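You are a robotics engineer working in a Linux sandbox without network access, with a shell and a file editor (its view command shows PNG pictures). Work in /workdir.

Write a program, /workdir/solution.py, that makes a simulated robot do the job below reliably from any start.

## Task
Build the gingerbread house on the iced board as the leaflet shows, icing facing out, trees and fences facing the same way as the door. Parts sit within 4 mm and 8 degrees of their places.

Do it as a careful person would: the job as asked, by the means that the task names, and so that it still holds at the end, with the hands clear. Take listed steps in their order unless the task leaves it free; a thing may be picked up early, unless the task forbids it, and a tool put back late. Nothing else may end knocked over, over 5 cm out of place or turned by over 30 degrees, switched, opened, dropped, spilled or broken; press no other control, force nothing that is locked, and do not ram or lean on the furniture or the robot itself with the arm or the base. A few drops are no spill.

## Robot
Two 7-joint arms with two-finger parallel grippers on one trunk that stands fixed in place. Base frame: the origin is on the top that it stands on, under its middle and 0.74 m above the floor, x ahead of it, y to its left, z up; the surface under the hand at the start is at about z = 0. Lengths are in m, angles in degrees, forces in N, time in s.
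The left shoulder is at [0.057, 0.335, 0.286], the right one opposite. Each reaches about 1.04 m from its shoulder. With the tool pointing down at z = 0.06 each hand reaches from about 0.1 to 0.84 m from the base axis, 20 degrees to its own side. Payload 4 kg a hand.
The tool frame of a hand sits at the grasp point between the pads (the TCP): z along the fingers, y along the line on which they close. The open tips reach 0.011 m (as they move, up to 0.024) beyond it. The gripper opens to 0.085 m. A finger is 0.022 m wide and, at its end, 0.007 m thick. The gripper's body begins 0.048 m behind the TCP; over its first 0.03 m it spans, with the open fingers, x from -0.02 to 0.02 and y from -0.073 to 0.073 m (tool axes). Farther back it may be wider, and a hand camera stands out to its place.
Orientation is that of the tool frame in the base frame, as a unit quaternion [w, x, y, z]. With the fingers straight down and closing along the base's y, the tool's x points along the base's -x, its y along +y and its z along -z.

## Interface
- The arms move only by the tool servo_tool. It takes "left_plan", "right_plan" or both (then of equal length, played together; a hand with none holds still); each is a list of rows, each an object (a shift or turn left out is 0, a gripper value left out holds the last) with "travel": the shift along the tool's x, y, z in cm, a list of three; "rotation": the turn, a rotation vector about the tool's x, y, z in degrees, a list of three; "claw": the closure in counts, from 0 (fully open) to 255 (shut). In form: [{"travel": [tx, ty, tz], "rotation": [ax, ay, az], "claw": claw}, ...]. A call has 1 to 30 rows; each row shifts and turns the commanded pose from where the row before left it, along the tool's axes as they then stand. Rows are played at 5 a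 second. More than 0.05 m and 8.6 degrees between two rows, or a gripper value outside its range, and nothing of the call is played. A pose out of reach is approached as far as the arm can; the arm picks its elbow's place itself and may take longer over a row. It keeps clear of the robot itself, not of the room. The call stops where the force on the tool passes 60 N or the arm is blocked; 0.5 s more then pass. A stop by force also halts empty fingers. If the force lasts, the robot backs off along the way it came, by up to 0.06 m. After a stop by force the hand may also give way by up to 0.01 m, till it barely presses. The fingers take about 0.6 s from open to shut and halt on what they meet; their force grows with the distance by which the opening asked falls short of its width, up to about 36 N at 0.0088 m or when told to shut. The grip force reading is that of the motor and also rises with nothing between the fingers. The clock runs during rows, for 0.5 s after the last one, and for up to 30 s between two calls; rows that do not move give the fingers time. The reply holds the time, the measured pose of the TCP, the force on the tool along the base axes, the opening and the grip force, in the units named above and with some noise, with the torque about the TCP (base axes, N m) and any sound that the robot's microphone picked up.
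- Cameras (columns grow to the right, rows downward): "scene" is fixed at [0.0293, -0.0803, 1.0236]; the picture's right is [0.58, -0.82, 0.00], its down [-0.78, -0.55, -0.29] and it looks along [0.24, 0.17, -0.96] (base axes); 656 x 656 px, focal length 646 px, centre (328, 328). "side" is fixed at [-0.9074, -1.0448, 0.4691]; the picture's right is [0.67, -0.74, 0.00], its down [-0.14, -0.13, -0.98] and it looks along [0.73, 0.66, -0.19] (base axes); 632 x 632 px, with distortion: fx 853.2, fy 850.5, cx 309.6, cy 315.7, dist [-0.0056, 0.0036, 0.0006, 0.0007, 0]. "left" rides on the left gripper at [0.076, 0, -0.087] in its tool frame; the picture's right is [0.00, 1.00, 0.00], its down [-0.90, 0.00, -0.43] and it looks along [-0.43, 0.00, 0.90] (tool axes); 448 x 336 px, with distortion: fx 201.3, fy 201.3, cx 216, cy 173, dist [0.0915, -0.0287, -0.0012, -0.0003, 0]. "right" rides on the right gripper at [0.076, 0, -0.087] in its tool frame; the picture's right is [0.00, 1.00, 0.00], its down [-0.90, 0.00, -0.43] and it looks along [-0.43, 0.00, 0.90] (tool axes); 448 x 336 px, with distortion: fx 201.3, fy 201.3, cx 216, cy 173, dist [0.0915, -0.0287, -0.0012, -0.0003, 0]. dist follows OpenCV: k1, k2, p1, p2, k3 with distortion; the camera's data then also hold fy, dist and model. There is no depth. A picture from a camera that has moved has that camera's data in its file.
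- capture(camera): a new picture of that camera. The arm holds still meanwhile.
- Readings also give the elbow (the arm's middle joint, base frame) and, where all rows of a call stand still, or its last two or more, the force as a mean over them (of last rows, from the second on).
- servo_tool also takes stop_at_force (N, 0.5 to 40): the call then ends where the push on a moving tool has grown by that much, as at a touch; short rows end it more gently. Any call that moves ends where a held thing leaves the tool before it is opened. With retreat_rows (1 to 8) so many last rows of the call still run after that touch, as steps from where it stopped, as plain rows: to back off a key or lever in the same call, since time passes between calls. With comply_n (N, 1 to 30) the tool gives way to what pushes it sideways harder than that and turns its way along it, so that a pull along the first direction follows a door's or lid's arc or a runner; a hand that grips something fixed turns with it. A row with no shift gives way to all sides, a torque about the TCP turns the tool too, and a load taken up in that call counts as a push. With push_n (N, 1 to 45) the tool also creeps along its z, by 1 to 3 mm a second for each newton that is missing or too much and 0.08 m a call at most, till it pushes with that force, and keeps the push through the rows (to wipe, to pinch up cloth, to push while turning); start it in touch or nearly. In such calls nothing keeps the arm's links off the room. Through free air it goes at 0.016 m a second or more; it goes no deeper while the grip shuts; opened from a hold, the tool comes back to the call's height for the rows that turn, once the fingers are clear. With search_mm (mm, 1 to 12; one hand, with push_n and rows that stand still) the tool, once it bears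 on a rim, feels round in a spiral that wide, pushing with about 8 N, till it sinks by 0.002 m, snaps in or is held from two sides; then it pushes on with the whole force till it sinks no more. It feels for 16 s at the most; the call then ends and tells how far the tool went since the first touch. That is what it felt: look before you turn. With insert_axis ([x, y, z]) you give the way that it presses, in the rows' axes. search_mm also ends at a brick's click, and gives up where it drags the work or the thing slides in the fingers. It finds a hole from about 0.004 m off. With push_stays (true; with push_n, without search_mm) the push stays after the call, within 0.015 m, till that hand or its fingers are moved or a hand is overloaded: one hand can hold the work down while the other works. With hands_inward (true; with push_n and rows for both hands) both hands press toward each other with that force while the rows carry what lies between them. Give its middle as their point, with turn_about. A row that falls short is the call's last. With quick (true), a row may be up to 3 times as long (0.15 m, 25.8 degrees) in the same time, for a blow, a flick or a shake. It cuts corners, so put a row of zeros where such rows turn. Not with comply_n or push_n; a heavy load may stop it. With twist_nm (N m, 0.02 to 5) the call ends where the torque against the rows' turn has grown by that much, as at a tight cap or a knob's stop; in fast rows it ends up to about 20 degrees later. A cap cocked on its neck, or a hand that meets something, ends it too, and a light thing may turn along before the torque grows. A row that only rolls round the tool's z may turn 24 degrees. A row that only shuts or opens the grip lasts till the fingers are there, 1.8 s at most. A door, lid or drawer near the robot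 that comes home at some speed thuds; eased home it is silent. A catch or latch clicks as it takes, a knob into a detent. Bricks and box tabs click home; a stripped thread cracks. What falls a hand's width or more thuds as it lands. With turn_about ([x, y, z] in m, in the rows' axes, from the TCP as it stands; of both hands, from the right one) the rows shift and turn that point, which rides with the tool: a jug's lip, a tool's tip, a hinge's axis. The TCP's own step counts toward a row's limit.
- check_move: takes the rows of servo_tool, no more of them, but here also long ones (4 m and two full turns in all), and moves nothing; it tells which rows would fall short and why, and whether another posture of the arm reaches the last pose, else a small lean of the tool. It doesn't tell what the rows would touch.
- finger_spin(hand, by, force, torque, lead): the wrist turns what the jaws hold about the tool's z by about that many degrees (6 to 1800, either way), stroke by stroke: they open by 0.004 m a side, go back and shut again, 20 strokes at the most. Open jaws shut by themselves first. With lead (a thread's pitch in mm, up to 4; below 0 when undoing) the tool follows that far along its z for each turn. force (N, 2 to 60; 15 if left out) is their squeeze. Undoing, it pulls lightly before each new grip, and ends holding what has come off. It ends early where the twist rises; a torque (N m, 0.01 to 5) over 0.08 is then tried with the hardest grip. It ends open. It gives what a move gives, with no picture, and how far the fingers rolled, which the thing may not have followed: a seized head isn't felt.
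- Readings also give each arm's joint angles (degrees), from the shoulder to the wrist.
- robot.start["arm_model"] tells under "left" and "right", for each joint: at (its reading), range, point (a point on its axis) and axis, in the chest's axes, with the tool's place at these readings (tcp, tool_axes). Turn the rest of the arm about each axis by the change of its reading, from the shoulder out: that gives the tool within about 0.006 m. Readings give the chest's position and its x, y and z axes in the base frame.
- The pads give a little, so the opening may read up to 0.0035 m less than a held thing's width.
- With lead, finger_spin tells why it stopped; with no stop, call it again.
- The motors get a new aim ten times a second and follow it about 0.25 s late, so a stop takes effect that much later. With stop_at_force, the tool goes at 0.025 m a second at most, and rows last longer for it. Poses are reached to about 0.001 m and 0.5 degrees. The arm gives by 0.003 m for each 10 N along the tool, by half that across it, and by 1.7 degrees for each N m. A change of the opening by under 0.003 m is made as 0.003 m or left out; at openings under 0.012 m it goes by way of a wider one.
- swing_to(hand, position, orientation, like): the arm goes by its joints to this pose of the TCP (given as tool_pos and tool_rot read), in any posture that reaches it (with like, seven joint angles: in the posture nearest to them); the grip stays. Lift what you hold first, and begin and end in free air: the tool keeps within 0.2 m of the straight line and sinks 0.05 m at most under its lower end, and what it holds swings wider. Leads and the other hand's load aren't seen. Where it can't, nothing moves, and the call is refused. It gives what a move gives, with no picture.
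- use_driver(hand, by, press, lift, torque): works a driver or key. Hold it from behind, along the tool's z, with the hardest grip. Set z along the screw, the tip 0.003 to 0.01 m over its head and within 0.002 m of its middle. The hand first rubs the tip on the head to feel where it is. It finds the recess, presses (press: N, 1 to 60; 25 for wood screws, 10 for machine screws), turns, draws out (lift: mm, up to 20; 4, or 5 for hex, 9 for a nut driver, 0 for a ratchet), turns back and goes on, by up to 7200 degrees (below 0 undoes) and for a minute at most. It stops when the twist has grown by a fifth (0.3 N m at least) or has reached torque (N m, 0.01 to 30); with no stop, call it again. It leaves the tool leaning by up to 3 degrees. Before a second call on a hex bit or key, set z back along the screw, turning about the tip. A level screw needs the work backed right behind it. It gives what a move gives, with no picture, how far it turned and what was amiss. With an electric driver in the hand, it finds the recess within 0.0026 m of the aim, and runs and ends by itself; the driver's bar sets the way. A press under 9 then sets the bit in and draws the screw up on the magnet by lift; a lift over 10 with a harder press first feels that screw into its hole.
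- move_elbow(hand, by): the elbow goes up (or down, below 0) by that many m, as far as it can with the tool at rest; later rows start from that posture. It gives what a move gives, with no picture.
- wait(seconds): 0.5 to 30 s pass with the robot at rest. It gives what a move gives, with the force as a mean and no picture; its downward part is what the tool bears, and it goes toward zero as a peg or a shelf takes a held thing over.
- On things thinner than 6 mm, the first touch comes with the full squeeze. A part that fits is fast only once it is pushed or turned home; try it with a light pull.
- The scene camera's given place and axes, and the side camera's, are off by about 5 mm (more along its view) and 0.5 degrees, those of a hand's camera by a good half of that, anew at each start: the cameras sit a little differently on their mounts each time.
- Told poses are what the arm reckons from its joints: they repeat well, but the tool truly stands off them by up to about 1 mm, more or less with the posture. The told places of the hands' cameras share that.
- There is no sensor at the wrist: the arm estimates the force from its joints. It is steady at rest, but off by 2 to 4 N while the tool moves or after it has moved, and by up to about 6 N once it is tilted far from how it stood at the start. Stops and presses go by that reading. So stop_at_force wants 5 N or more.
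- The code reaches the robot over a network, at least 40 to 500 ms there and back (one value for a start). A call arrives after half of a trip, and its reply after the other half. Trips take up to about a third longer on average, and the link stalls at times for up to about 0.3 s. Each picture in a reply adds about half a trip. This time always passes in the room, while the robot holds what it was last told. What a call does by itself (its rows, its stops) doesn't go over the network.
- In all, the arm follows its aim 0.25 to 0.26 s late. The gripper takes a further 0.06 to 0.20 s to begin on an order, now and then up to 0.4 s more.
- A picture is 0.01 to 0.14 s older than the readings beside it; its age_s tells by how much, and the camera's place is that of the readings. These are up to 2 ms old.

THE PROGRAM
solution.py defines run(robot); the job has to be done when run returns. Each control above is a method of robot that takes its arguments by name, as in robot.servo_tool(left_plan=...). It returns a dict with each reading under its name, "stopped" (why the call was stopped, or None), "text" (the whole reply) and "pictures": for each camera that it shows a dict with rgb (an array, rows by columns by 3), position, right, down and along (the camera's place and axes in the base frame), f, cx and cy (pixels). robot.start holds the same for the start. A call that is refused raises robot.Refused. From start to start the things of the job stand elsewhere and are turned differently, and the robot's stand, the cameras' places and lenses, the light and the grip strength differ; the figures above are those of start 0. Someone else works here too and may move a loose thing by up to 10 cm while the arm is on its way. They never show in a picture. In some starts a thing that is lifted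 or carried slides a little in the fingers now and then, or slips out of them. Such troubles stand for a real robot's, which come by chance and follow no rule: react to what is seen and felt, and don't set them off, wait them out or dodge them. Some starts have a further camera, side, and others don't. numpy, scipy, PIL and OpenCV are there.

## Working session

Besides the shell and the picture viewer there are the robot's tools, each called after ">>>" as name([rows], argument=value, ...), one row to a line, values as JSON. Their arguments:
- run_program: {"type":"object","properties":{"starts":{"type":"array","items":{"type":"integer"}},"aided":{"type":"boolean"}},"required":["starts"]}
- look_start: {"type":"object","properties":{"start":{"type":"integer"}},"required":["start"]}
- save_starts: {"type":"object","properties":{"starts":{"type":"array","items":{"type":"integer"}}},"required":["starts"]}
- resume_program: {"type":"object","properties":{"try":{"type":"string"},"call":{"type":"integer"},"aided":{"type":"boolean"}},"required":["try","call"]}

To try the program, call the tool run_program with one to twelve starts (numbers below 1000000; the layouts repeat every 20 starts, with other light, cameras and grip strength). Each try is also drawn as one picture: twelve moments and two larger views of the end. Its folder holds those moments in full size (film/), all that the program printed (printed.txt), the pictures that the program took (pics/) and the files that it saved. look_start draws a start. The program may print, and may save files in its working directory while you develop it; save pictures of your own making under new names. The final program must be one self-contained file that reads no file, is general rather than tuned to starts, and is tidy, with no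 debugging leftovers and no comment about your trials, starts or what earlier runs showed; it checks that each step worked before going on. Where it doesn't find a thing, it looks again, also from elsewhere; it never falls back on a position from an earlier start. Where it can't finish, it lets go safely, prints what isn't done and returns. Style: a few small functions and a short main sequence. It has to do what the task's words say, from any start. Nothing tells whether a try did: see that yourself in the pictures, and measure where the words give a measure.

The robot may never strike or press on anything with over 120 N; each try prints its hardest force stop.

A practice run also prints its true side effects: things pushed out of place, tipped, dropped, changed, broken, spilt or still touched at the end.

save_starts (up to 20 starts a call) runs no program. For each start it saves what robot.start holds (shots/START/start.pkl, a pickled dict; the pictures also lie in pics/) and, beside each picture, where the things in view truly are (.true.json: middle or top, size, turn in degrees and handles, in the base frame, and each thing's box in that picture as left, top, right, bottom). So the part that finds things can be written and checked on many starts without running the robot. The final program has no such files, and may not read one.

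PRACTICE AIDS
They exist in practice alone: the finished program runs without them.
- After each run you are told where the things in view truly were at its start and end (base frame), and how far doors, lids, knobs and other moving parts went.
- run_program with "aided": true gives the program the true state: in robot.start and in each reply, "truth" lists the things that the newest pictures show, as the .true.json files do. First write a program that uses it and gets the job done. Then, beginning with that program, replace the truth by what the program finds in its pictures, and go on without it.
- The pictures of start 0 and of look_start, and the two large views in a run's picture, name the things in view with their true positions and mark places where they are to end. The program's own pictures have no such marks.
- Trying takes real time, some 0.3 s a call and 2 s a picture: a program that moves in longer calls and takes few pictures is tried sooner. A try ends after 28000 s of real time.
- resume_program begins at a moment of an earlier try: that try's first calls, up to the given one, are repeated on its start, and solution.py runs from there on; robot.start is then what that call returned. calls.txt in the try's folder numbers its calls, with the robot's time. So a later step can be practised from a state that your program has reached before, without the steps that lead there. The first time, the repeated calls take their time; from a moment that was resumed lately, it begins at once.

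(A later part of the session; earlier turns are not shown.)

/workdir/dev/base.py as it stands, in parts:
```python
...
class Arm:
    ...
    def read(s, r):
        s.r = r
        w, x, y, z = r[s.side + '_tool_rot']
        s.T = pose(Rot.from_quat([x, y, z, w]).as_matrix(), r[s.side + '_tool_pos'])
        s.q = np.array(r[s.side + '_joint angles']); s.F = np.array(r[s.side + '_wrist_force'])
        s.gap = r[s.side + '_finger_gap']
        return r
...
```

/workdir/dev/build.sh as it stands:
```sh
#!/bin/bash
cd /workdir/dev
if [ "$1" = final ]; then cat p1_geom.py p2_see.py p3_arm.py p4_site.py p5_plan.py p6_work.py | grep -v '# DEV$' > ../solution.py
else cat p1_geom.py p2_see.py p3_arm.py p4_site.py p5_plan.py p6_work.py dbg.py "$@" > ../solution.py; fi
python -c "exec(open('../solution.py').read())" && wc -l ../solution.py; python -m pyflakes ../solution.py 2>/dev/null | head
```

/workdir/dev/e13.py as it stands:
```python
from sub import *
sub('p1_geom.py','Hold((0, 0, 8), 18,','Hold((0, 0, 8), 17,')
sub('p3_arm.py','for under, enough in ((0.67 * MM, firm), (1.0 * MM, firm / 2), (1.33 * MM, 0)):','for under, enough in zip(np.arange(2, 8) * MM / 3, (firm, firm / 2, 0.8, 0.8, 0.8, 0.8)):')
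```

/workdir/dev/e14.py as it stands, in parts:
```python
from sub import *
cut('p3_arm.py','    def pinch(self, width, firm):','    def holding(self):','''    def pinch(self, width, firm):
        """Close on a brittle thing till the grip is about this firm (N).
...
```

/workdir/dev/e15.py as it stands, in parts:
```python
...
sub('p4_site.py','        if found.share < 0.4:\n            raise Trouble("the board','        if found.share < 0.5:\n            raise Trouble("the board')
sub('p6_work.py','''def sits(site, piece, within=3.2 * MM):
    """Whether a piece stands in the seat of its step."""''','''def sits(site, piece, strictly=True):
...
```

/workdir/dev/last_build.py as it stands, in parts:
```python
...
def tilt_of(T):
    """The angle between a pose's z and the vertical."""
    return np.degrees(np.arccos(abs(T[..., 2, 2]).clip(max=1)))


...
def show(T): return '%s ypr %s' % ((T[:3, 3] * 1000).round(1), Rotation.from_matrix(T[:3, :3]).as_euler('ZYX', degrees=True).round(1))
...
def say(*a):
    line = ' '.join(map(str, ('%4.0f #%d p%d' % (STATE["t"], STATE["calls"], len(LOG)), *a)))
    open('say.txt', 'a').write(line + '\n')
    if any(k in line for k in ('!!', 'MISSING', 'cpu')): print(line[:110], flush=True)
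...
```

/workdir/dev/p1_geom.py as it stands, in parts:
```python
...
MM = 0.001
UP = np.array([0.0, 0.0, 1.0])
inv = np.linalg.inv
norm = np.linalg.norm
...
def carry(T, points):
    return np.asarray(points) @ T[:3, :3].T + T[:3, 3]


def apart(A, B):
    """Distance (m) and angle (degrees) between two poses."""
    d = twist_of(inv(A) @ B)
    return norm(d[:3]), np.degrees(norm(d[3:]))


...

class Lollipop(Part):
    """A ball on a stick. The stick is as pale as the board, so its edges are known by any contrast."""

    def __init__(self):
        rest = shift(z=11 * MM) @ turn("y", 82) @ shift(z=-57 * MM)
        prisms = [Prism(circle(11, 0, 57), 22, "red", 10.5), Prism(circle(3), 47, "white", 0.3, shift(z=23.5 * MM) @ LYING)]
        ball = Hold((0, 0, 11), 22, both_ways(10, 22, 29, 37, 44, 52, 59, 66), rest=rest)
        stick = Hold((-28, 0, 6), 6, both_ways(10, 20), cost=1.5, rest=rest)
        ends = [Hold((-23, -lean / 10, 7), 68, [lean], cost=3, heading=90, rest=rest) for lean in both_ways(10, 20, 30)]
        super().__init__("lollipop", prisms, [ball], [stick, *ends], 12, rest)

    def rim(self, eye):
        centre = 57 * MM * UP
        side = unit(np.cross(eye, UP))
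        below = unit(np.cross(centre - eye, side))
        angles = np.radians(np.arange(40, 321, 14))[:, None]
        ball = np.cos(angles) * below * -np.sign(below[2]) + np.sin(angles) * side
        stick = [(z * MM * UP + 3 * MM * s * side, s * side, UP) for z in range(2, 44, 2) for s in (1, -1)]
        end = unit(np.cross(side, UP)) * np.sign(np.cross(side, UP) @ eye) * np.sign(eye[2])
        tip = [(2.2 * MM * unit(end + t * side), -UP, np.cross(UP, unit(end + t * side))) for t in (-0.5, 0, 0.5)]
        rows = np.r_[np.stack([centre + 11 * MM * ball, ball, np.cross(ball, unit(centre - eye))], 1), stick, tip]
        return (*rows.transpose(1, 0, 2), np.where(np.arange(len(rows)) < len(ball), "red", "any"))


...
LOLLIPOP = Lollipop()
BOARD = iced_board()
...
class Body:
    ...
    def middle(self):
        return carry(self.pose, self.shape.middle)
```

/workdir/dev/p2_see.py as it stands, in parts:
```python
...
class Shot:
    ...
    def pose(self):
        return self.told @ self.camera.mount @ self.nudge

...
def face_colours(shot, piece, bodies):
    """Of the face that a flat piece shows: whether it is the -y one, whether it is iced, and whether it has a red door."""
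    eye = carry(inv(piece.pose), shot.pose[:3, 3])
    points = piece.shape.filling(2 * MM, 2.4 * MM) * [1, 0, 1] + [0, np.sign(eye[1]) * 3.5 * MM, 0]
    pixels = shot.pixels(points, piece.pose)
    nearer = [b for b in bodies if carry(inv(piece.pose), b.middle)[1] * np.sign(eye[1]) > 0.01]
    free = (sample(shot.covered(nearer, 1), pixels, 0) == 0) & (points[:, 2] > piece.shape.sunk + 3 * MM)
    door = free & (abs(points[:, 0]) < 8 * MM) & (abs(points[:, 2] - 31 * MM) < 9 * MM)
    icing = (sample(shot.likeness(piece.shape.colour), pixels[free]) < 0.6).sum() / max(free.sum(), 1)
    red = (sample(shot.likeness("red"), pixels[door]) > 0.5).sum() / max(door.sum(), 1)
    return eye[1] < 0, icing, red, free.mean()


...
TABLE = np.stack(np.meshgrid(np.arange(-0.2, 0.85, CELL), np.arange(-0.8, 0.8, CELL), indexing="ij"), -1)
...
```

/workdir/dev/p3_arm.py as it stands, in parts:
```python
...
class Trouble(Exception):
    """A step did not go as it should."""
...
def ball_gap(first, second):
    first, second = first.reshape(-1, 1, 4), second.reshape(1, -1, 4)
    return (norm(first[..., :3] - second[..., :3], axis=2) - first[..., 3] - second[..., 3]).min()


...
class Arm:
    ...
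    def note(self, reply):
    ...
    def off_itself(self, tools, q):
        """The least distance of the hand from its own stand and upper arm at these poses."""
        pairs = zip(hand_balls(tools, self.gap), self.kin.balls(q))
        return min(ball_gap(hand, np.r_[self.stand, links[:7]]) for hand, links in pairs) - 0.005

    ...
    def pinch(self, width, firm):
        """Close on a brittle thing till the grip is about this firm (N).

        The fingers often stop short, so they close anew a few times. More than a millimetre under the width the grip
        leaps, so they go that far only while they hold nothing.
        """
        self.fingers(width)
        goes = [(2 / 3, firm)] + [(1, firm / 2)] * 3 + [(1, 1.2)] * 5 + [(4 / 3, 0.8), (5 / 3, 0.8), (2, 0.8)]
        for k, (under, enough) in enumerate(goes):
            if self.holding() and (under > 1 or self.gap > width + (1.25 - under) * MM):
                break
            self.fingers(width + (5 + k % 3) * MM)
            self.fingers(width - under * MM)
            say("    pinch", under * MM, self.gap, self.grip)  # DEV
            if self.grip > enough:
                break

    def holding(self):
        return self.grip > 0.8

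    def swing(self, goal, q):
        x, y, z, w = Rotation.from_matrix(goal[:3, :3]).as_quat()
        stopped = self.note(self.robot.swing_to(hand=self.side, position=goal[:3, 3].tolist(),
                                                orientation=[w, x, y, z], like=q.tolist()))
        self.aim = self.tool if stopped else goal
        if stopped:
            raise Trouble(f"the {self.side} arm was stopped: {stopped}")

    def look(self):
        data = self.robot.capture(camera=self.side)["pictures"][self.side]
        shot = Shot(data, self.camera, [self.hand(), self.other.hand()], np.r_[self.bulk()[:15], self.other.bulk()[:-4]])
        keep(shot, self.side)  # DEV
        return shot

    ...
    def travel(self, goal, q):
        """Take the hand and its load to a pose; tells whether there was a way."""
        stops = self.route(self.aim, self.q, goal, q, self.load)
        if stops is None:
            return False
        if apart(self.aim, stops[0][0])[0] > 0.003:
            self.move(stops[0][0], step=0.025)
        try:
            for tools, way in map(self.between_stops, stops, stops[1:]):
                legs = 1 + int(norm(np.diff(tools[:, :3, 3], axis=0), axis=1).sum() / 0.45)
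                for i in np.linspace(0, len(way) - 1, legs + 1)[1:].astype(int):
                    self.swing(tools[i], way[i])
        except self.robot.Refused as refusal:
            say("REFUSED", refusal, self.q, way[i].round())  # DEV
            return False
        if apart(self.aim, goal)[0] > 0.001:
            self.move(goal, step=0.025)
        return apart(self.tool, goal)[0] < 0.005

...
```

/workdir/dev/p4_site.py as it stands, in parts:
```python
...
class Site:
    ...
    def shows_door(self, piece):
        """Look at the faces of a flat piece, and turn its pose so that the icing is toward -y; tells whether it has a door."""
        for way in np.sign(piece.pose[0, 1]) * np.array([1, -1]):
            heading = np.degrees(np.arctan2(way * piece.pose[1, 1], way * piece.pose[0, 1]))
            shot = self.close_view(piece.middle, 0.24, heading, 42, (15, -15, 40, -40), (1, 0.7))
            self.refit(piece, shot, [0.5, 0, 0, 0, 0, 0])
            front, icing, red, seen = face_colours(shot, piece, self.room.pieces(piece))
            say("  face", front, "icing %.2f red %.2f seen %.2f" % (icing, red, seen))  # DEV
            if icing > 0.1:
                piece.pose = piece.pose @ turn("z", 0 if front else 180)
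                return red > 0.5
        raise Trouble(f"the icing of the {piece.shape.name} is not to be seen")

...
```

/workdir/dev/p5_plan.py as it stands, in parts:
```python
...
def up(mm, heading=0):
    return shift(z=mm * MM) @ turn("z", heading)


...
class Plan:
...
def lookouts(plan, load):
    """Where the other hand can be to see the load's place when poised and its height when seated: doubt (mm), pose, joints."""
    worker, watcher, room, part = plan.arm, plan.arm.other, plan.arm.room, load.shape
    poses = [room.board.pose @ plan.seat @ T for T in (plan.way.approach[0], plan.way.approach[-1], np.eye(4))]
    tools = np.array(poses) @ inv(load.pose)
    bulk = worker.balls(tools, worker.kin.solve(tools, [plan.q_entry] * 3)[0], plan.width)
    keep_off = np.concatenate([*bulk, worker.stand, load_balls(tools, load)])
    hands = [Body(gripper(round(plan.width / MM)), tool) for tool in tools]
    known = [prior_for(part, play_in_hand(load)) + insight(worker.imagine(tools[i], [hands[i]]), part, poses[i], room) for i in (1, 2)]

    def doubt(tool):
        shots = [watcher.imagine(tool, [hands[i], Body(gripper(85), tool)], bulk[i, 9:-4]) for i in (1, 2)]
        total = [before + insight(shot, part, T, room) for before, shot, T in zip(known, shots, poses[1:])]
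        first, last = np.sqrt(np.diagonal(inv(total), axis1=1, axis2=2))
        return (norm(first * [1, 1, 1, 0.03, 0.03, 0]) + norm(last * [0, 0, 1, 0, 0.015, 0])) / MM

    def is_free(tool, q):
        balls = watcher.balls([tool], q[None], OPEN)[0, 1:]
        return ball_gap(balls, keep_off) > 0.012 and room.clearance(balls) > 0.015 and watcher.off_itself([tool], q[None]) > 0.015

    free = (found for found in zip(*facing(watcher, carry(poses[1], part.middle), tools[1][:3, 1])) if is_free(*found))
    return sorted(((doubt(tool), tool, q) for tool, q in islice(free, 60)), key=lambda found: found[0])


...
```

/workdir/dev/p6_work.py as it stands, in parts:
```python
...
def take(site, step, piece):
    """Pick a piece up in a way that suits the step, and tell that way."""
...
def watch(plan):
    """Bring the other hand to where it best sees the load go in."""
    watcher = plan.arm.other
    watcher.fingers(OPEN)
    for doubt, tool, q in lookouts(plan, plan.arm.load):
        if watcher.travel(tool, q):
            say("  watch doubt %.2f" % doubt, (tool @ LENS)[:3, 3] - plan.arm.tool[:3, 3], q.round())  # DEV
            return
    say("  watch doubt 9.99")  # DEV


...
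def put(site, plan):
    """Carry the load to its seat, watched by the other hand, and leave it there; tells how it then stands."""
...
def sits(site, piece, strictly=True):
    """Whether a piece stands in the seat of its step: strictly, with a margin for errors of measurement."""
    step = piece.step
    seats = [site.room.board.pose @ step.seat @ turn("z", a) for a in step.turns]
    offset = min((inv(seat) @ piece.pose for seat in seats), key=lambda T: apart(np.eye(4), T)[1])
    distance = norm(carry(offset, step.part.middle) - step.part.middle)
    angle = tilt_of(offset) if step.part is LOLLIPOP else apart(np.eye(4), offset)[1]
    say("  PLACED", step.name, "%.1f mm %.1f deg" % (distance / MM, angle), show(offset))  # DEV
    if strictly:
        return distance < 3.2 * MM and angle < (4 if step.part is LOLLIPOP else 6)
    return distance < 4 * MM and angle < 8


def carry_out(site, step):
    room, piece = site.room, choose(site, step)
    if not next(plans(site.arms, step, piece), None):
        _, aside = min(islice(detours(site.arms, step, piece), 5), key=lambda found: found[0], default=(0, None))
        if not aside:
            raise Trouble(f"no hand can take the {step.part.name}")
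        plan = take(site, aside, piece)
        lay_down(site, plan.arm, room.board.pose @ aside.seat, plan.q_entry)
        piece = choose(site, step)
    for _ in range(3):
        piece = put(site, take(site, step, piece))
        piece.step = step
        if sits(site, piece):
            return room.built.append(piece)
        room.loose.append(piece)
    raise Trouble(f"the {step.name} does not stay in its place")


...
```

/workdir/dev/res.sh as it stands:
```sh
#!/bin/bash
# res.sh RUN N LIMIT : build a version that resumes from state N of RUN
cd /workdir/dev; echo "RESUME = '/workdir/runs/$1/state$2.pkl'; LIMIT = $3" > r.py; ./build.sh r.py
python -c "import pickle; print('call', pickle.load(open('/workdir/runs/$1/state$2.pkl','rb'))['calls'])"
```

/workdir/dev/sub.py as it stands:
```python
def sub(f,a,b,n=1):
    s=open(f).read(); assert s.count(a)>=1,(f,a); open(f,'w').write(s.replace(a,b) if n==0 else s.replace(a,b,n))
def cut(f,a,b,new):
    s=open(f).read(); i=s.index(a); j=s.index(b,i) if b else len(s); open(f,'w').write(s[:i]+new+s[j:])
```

```bash
cd /workdir/dev; mkdir -p old/031; cp p?_*.py old/031/; cat > e16.py <<'E'
from sub import *
sub('p3_arm.py','''            if self.holding() and (under > 1 or self.gap > width + (1.25 - under) * MM):
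                break
''','''            if (under > 1 and self.holding()) or (self.grip > 1.5 and self.gap > width + (1.25 - under) * MM):
                break
''')
sub('p3_arm.py','''    def holding(self):
        return self.grip > 0.8
''','''    def holding(self):
        """Whether the fingers press on something; a low reading is taken anew, as a light grip is near the noise."""
        for _ in range(4):
            if self.grip > 0.6:
                return True
            self.note(self.robot.wait(seconds=0.5))
        return False
''')
cut('p3_arm.py','    def swing(self, goal, q):','    def look(self):','''    def swing(self, tools, way):
        """Go by the joints to the last of these poses, in shorter swings if the whole one is refused."""
        x, y, z, w = Rotation.from_matrix(tools[-1][:3, :3]).as_quat()
        try:
            stopped = self.note(self.robot.swing_to(hand=self.side, position=tools[-1][:3, 3].tolist(),
                                                    orientation=[w, x, y, z], like=way[-1].tolist()))
        except self.robot.Refused as refusal:
            say("REFUSED", refusal, len(way), self.q, way[-1].round())  # DEV
            if len(way) < 2:
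                raise
            half = len(way) // 2
            self.swing(tools[:half], way[:half])
            return self.swing(tools[half:], way[half:])
        self.aim = self.tool if stopped else tools[-1]
        if stopped:
            raise Trouble(f"the {self.side} arm was stopped: {stopped}")

''')
sub('p3_arm.py','''                for i in np.linspace(0, len(way) - 1, legs + 1)[1:].astype(int):
                    self.swing(tools[i], way[i])
        except self.robot.Refused as refusal:
            say("REFUSED", refusal, self.q, way[i].round())  # DEV
''','''                for leg in np.array_split(np.arange(1, len(way)), min(legs, len(way) - 1)):
                    self.swing(tools[leg], way[leg])
        except self.robot.Refused:
''')
sub('p3_arm.py','except self.robot.Refused as refusal:\n            say("REFUSED", refusal, len(way)','except self.robot.Refused:\n            say("REFUSED", len(way)')
sub('p1_geom.py','''class Lollipop(Part):
    """A ball on a stick. The stick is as pale as the board, so its edges are known by any contrast."""
''','''class Lollipop(Part):
    """A ball on a stick. The stick is as pale as the board, so its edges are known by any contrast."""
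    ball = 57 * MM * UP
''')
sub('p1_geom.py','        centre = 57 * MM * UP\n','        centre = self.ball\n')
cut('p6_work.py','    angle = tilt_of(offset) if step.part is LOLLIPOP','def carry_out','''    angle = apart(np.eye(4), offset)[1]
    if step.part is LOLLIPOP:
        angle = np.degrees(norm(carry(offset, LOLLIPOP.ball)[:2]) / LOLLIPOP.ball[2])
    say("  PLACED", step.name, "%.1f mm %.1f deg" % (distance / MM, angle), show(offset))  # DEV
    if strictly:
        return distance < 3.2 * MM and angle < (2.5 if step.part is LOLLIPOP else 6)
    return distance < 4 * MM and angle < 8


''')
sub('p6_work.py','''    for _ in range(3):
        piece = put(site, take(site, step, piece))
        piece.step = step
        if sits(site, piece):''','''    for strictly in (True, True, False):
        piece = put(site, take(site, step, piece))
        piece.step = step
        if sits(site, piece, strictly):''')
E
python e16.py; ./res.sh 031_start39 9 1
```

```text
1935 ../solution.py
call 504
```

>>> resume_program(try="031_start39", call=504, aided=true)

```text
start 39: the program ran to its end; ended at 1188 s after 61 calls; force stops 0; side effects: none; picture: runs/032_start39/film.png
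truly, at the start (base frame, m): iced board middle [0.399, -0.038, 0.009], turned -89.0 degrees; door gable middle [0.455, 0.176, 0.059], turned -98.0 degrees; window gable middle [0.474, 0.315, 0.059], turned -98.0 degrees; gingerbread wall middle [0.415, 0.323, 0.038], turned -98.0 degrees; biscuit tree middle [0.415, -0.182, 0.041], turned -90.0 degrees; biscuit fence middle [0.355, -0.21, 0.025], turned -90.0 degrees; gingerbread wall middle [0.395, 0.185, 0.038], turned -98.0 degrees; biscuit tree middle [0.415, -0.258, 0.041], turned -90.0 degrees; biscuit fence middle [0.355, -0.31, 0.025], turned -90.0 degrees; red lollipop middle [0.236, -0.383, 0.008], turned 136.0 degrees; roof slab middle [0.28, 0.329, 0.012], turned 100.0 degrees; roof slab middle [0.274, 0.128, 0.012], turned -71.0 degrees; biscuit chimney middle [0.17, -0.195, 0.019], turned -98.0 degrees; biscuit rack middle [0.385, -0.26, 0.009], turned -90.0 degrees; gingerbread leaflet middle [0.629, -0.03, 0.133], turned -90.0 degrees; biscuit rack middle [0.435, 0.25, 0.009], turned -98.0 degrees
truly, at the end (base frame, m): iced board middle [0.399, -0.038, 0.009], turned -89.0 degrees; door gable middle [0.389, -0.038, 0.059], turned -89.0 degrees; window gable middle [0.479, -0.037, 0.059], turned 90.0 degrees; gingerbread wall middle [0.435, -0.079, 0.038], turned 1.0 degrees; biscuit tree middle [0.346, 0.027, 0.041], turned -89.0 degrees; biscuit fence middle [0.355, -0.21, 0.025], turned -90.0 degrees; gingerbread wall middle [0.434, 0.004, 0.038], turned -179.0 degrees; biscuit tree middle [0.348, -0.105, 0.041], turned -89.0 degrees; biscuit fence middle [0.355, -0.31, 0.025], turned -90.0 degrees; red lollipop middle [0.348, -0.065, 0.04], turned 60.0 degrees; roof slab middle [0.434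, -0.072, 0.098], turned -90.0 degrees; roof slab middle [0.434, -0.003, 0.098], turned -90.0 degrees; biscuit chimney middle [0.435, -0.037, 0.128], turned -90.0 degrees; piston rod middle [0.275, -0.54, 0.05], turned -90.0 degrees; star disc middle [0.275, -0.468, 0.033], turned -90.0 degrees; parts holder middle [0.275, -0.5, 0.016], turned -90.0 degrees
1188 #565 p15 cpu 29
The house is built.
```

```bash
cd /workdir/runs; ls | tail -3; grep 'plan\|TROUBLE\|REFUSED\|entry\|PLACED lolli\|TRUE' 032_start39/say.txt | cut -c1-190; cd ../dev; ./build.sh
```

```text
031_start45
031_start47
032_start39
1079 #514 p1   plan right cost 5.8 tilt 37 [36.5  0.  58. ] ypr [180. -45. 180.] [  49.   46.   45.  128.  -11.   47. -130.] [ 94.  39.  23. 118.  43.  45.  40.]
1115 #524 p2 REFUSED 28 [  60.6   26.8   59.2  121.5    3.4   70.9 -135.2] [ 94.  27.  23. 115.  41.  58.  50.]
1128 #527 p2     [entry] [-0.2  0.   0.2] ypr [ 0.  -0.1  0.2] F=[-2.9, -0.1, 1.2] gap=21.7 grip=41.0
1154 #549 p12   PLACED lollipop 0.5 mm 0.3 deg [ 1.3 -0.9  0.3] ypr [-0.2 -1.5 -1.1]
1154 #549 p12   TRUE ga[0 0 1]/0 ga[0 0 1]/0 wa[1 0 0]/0 wa[0 0 0]/0 ro[1 1 0]/40 ro[-1 -1  0]/40 ch[1 0 0]/1 tr[0 0 0]/0 tr[0 0 0]/0 lo[1 0 0]/0
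1179 #561 p15   PLACED lollipop 0.8 mm 0.3 deg [ 1.4 -0.5  0.1] ypr [-0.2 -1.1 -0.5]
1188 #565 p15   PLACED lollipop 0.8 mm 0.3 deg [ 1.4 -0.5  0.1] ypr [-0.2 -1.1 -0.5]
1934 ../solution.py
```

```bash
cd /workdir/dev; cat > unused.py <<'E'
import ast,collections,builtins,sys
src=open('/tmp/final.py').read(); tree=ast.parse(src)
loads=collections.Counter(); attrs=collections.Counter(); sattrs=set()
for n in ast.walk(tree):
    if isinstance(n,ast.Name) and isinstance(n.ctx,ast.Load): loads[n.id]+=1
    if isinstance(n,ast.Attribute):
        if isinstance(n.ctx,ast.Load): attrs[n.attr]+=1
        else: sattrs.add(n.attr)
defined=set(dir(builtins))
for n in ast.walk(tree):
    if isinstance(n,(ast.FunctionDef,ast.ClassDef)):
        defined.add(n.name)
        if not loads[n.name] and not attrs[n.name] and not n.name.startswith('__'): print('unused def',n.name)
    if isinstance(n,ast.Name) and isinstance(n.ctx,ast.Store): defined.add(n.id)
    if isinstance(n,ast.arg): defined.add(n.arg)
    if isinstance(n,ast.alias):
        defined.add(n.asname or n.name)
        if not loads[n.asname or n.name]: print('unused import',n.name)
    if isinstance(n,ast.ExceptHandler) and n.name: defined.add(n.name)
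    if isinstance(n,ast.FunctionDef):
        st={m.id for m in ast.walk(n) if isinstance(m,ast.Name) and isinstance(m.ctx,ast.Store)}|{a.arg for a in n.args.args}
        ld={m.id for m in ast.walk(n) if isinstance(m,ast.Name) and isinstance(m.ctx,ast.Load)}
        for v in st-ld-{'_','self'}: print('unused local',n.name,v)
        if n.end_lineno-n.lineno>28: print('long',n.name,n.end_lineno-n.lineno)
for n in tree.body:
    if isinstance(n,ast.Assign):
        for t in n.targets:
            if isinstance(t,ast.Name) and not loads[t.id]: print('unused global',t.id)
print('attrs set, never read',[a for a in sattrs if not attrs[a]]); print('undefined',[n for n in loads if n not in defined])
L=src.splitlines(); print(len(L),'lines; over 130:',sum(len(l)>130 for l in L),'over 120:',sum(len(l)>120 for l in L),'max',max(map(len,L)))
E
cat p1_geom.py p2_see.py p3_arm.py p4_site.py p5_plan.py p6_work.py | grep -v '# DEV$' > /tmp/final.py; python unused.py; grep -n '#' /tmp/final.py | cut -c1-120; awk 'length>130{print FILENAME": "FNR": "$0}' p?_*.py | grep -v '# DEV' | cut -c1-190
```

```text
unused local watch doubt
unused def run
unused local rim eye
unused local shows_door seen
attrs set, never read []
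undefined []
1799 lines; over 130: 10 over 120: 40 max 142
18:# ---------------------------------------------------------------- poses
71:# ---------------------------------------------------------------- shapes
342:# ---------------------------------------------------------------- pictures
686:# ---------------------------------------------------------------- arms
1106:# ---------------------------------------------------------------- finding things
1312:# ---------------------------------------------------------------- the leaflet, and how to carry out a step of it
1535:# ---------------------------------------------------------------- the work
p1_geom.py: 292: FENCE = Plate("fence", [(30, 0), (30, 33), (24, 38), (18, 33), (12, 38), (6, 33), (0, 38)], [(0, 28), (0, 34), (-12, 34), (12, 34)])
p1_geom.py: 317:     finger = [(y, z), (y, z - 38), (y - 1, z - 56), (y + 28, z - 60), (y + 26, z - 49), (y + 13, z - 40), (y + 12, z - 7), (y + 7, z)]
p3_arm.py: 412:         options = np.array([(far, aside, s, roll) for far in (0, 0.05) for aside in asides for s in steep for roll in (0, 90, 180, 270)])
p4_site.py: 74:         behind = (TABLE[..., 0] > carry(board.pose, BOARD.skin)[:, 0].max() + 0.04) & (abs(TABLE[..., 1] - board.middle[1]) < 0.35)
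p4_site.py: 89:             near += [arm.view(self.room.board.pose[:3, 3], 0.24, -side * heading, tilt) for heading, tilt in ((90, 32), (45, 10), (-15, 32))]
p4_site.py: 211:         shots = [self.close_view(house + 0.03 * np.cos(np.radians(a)) * -room.board.pose[:3, 0], 0.25, heading + a, 35) for a in (0, 90, 180)]
p5_plan.py: 35:                 [pose(s, -2.2, 14, 1), pose(s, -2.2, 9.3, 1), pose(s, 1.2, 9.3, 1), pose(s, 1.8, 6.5, 0), up(6)]) for s in (1, -1)]
p5_plan.py: 100:     free = min(distance_from(room.fixed + room.pieces(piece), balls, False), arm.off_itself(poses, q), arm.off_other(poses, q, True) - 0.01)
p5_plan.py: 125:     place = np.array([room.board.pose @ plan.seat @ T @ inv(plan.held) for T in [np.eye(4), plan.way.dip[1]] + plan.way.approach[::-1]])
p5_plan.py: 192:     known = [prior_for(part, play_in_hand(load)) + insight(worker.imagine(tools[i], [hands[i]]), part, poses[i], room) for i in (1, 2)]
```

```bash
cd /workdir/dev; cat > e17.py <<'E'
from sub import *
s=open('p1_geom.py').read()
open('p1_geom.py','w').write('''"""Build the gingerbread house on the iced board.

The cameras are trued up against the board, and the pieces are found by laying their known outlines on the pictures.
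Then, in the leaflet's order, one hand takes each piece with a light grip and sets it in its seat while the other
hand's camera watches. Each piece is measured before and after it is let go, and the whole house once more at the end.
"""
'''+s)
sub('p1_geom.py','(0, 38)], [(0, 28), (0, 34)','(0, 38)],\n              [(0, 28), (0, 34)')
sub('p1_geom.py','(y + 13, z - 40), (y + 12','(y + 13, z - 40),\n              (y + 12')
sub('p3_arm.py','options = np.array([(far, aside, s, roll) for far in (0, 0.05) for aside in asides for s in steep for roll in (0, 90, 180, 270)])','options = np.array(list(product((0, 0.05), asides, steep, (0, 90, 180, 270))))')
sub('p4_site.py','''        behind = (TABLE[..., 0] > carry(board.pose, BOARD.skin)[:, 0].max() + 0.04) & (abs(TABLE[..., 1] - board.middle[1]) < 0.35)
''','''        far_edge = carry(board.pose, BOARD.skin)[:, 0].max()
        behind = (TABLE[..., 0] > far_edge + 0.04) & (abs(TABLE[..., 1] - board.middle[1]) < 0.35)
''')
sub('p4_site.py','-side * heading, tilt) for heading','-side * heading, tilt)\n                     for heading')
sub('p4_site.py','''0.25, heading + a, 35) for a in (0, 90, 180)]''','''0.25, heading + a, 35)
                 for a in (0, 90, 180)]''')
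sub('p5_plan.py','pose(s, 1.8, 6.5, 0), up(6)]) for s in (1, -1)]','pose(s, 1.8, 6.5, 0), up(6)])\n            for s in (1, -1)]')
sub('p5_plan.py','balls, False), arm.off_itself(poses, q), arm.off_other','balls, False), arm.off_itself(poses, q),\n               arm.off_other')
sub('p5_plan.py','''    place = np.array([room.board.pose @ plan.seat @ T @ inv(plan.held) for T in [np.eye(4), plan.way.dip[1]] + plan.way.approach[::-1]])
''','''    place = room.board.pose @ plan.seat @ np.array([np.eye(4), plan.way.dip[1], *plan.way.approach[::-1]]) @ inv(plan.held)
''')
sub('p5_plan.py','part, poses[i], room) for i in (1, 2)]\n\n    def doubt','part, poses[i], room)\n             for i in (1, 2)]\n\n    def doubt')
sub('p5_plan.py','''    """Where the other hand can be to see the load's place when poised and its height when seated: doubt (mm), pose, joints."""''','''    """Poses and joint angles from which the other hand sees the load's place when poised and its height when seated.

    Those come first that leave the least doubt.
    """''')
sub('p5_plan.py','''    return sorted(((doubt(tool), tool, q) for tool, q in islice(free, 60)), key=lambda found: found[0])''','''    return sorted(islice(free, 60), key=lambda found: doubt(found[0]))''')
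sub('p5_plan.py','''norm(last * [0, 0, 1, 0, 0.015, 0])) / MM''','''norm(last * [0, 0, 1, 0, 0.015, 0])''')
sub('p5_plan.py','''        return (norm(first''','''        return norm(first''')
sub('p6_work.py','for doubt, tool, q in lookouts','for tool, q in lookouts')
sub('p6_work.py','say("  watch doubt %.2f" % doubt, (tool','say("  watch", (tool')
sub('p2_see.py','return eye[1] < 0, icing, red, free.mean()','return eye[1] < 0, icing, red')
sub('p4_site.py','front, icing, red, seen = face','front, icing, red = face')
sub('p4_site.py','"icing %.2f red %.2f seen %.2f" % (icing, red, seen)','"icing %.2f red %.2f" % (icing, red)')
E
python e17.py; cat p1_geom.py p2_see.py p3_arm.py p4_site.py p5_plan.py p6_work.py | grep -v '# DEV$' > /tmp/final.py; python unused.py; ./build.sh; sed -n 1,40p sim.py | cut -c1-170
```

```text
unused def run
unused local rim eye
attrs set, never read []
undefined []
1816 lines; over 130: 0 over 120: 30 max 130
1951 ../solution.py
"""Kinematic rehearsal: real planning code, teleporting arms, true room."""
exec(open('/workdir/dev/lib.py').read())
exec(open('/workdir/dev/p6_work.py').read())
import os
V=os.environ.get('V'); NOTES=[]
def say(*a):
    if V: print(*a)
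    s=' '.join(map(str,a)); NOTES.append(s)
def state(*a): pass
def error(*a): return ''
class Refused(Exception): pass
Fake.Refused=Refused
def glide(self,*goals,step=0.04,**o):
    last=self.aim
    for g in goals:
        way=self.follow(self.q,between(last,g,int(max(apart(last,g)[0]/.03,apart(last,g)[1]/8))+1))
        if way is None: say('OUT-OF-REACH',self.side); break
        self.q=way[-1]; last=g
    self.tool=self.aim=goals[-1]
def swing(self,goal,q): self.tool=self.aim=goal; self.q=q
def fingers(self,gap): self.gap=gap
def pinch(self,w,f): self.gap=w
Arm.glide,Arm.swing,Arm.fingers,Arm.pinch=glide,swing,fingers,pinch
Arm.holding=lambda s:True; Arm.look=lambda s:True
class SimSite(Site):
    def __init__(s,i):
        s.room,s.arms=truth_room(i); s.robot=s.arms[0].robot
        for a in s.arms: a.reply={a.side+'_wrist_force':0}
    def refit(s,*a): pass
    def regard(s,worker,piece,sigma): return piece.pose
    def shows_door(s,piece):
        for way in np.sign(piece.pose[0,1])*np.array([1,-1]):
            heading=np.degrees(np.arctan2(way*piece.pose[1,1],way*piece.pose[0,1]))
            s.close_view(piece.middle,0.24,heading,42,(15,-15,40,-40),(1,0.7))
            if way>0: return piece.door
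        return piece.door
_take=take
def take(site,step,piece):
    if piece.shape is LOLLIPOP:
        Arm.fingers=lambda s,g: setattr(s,'gap',.022 if abs(g-13*MM)<1e-6 and abs(s.gap-.038)<1e-6 else (.068 if abs(g-65*MM)<1e-6 else (.006 if g<0 else g)))
```

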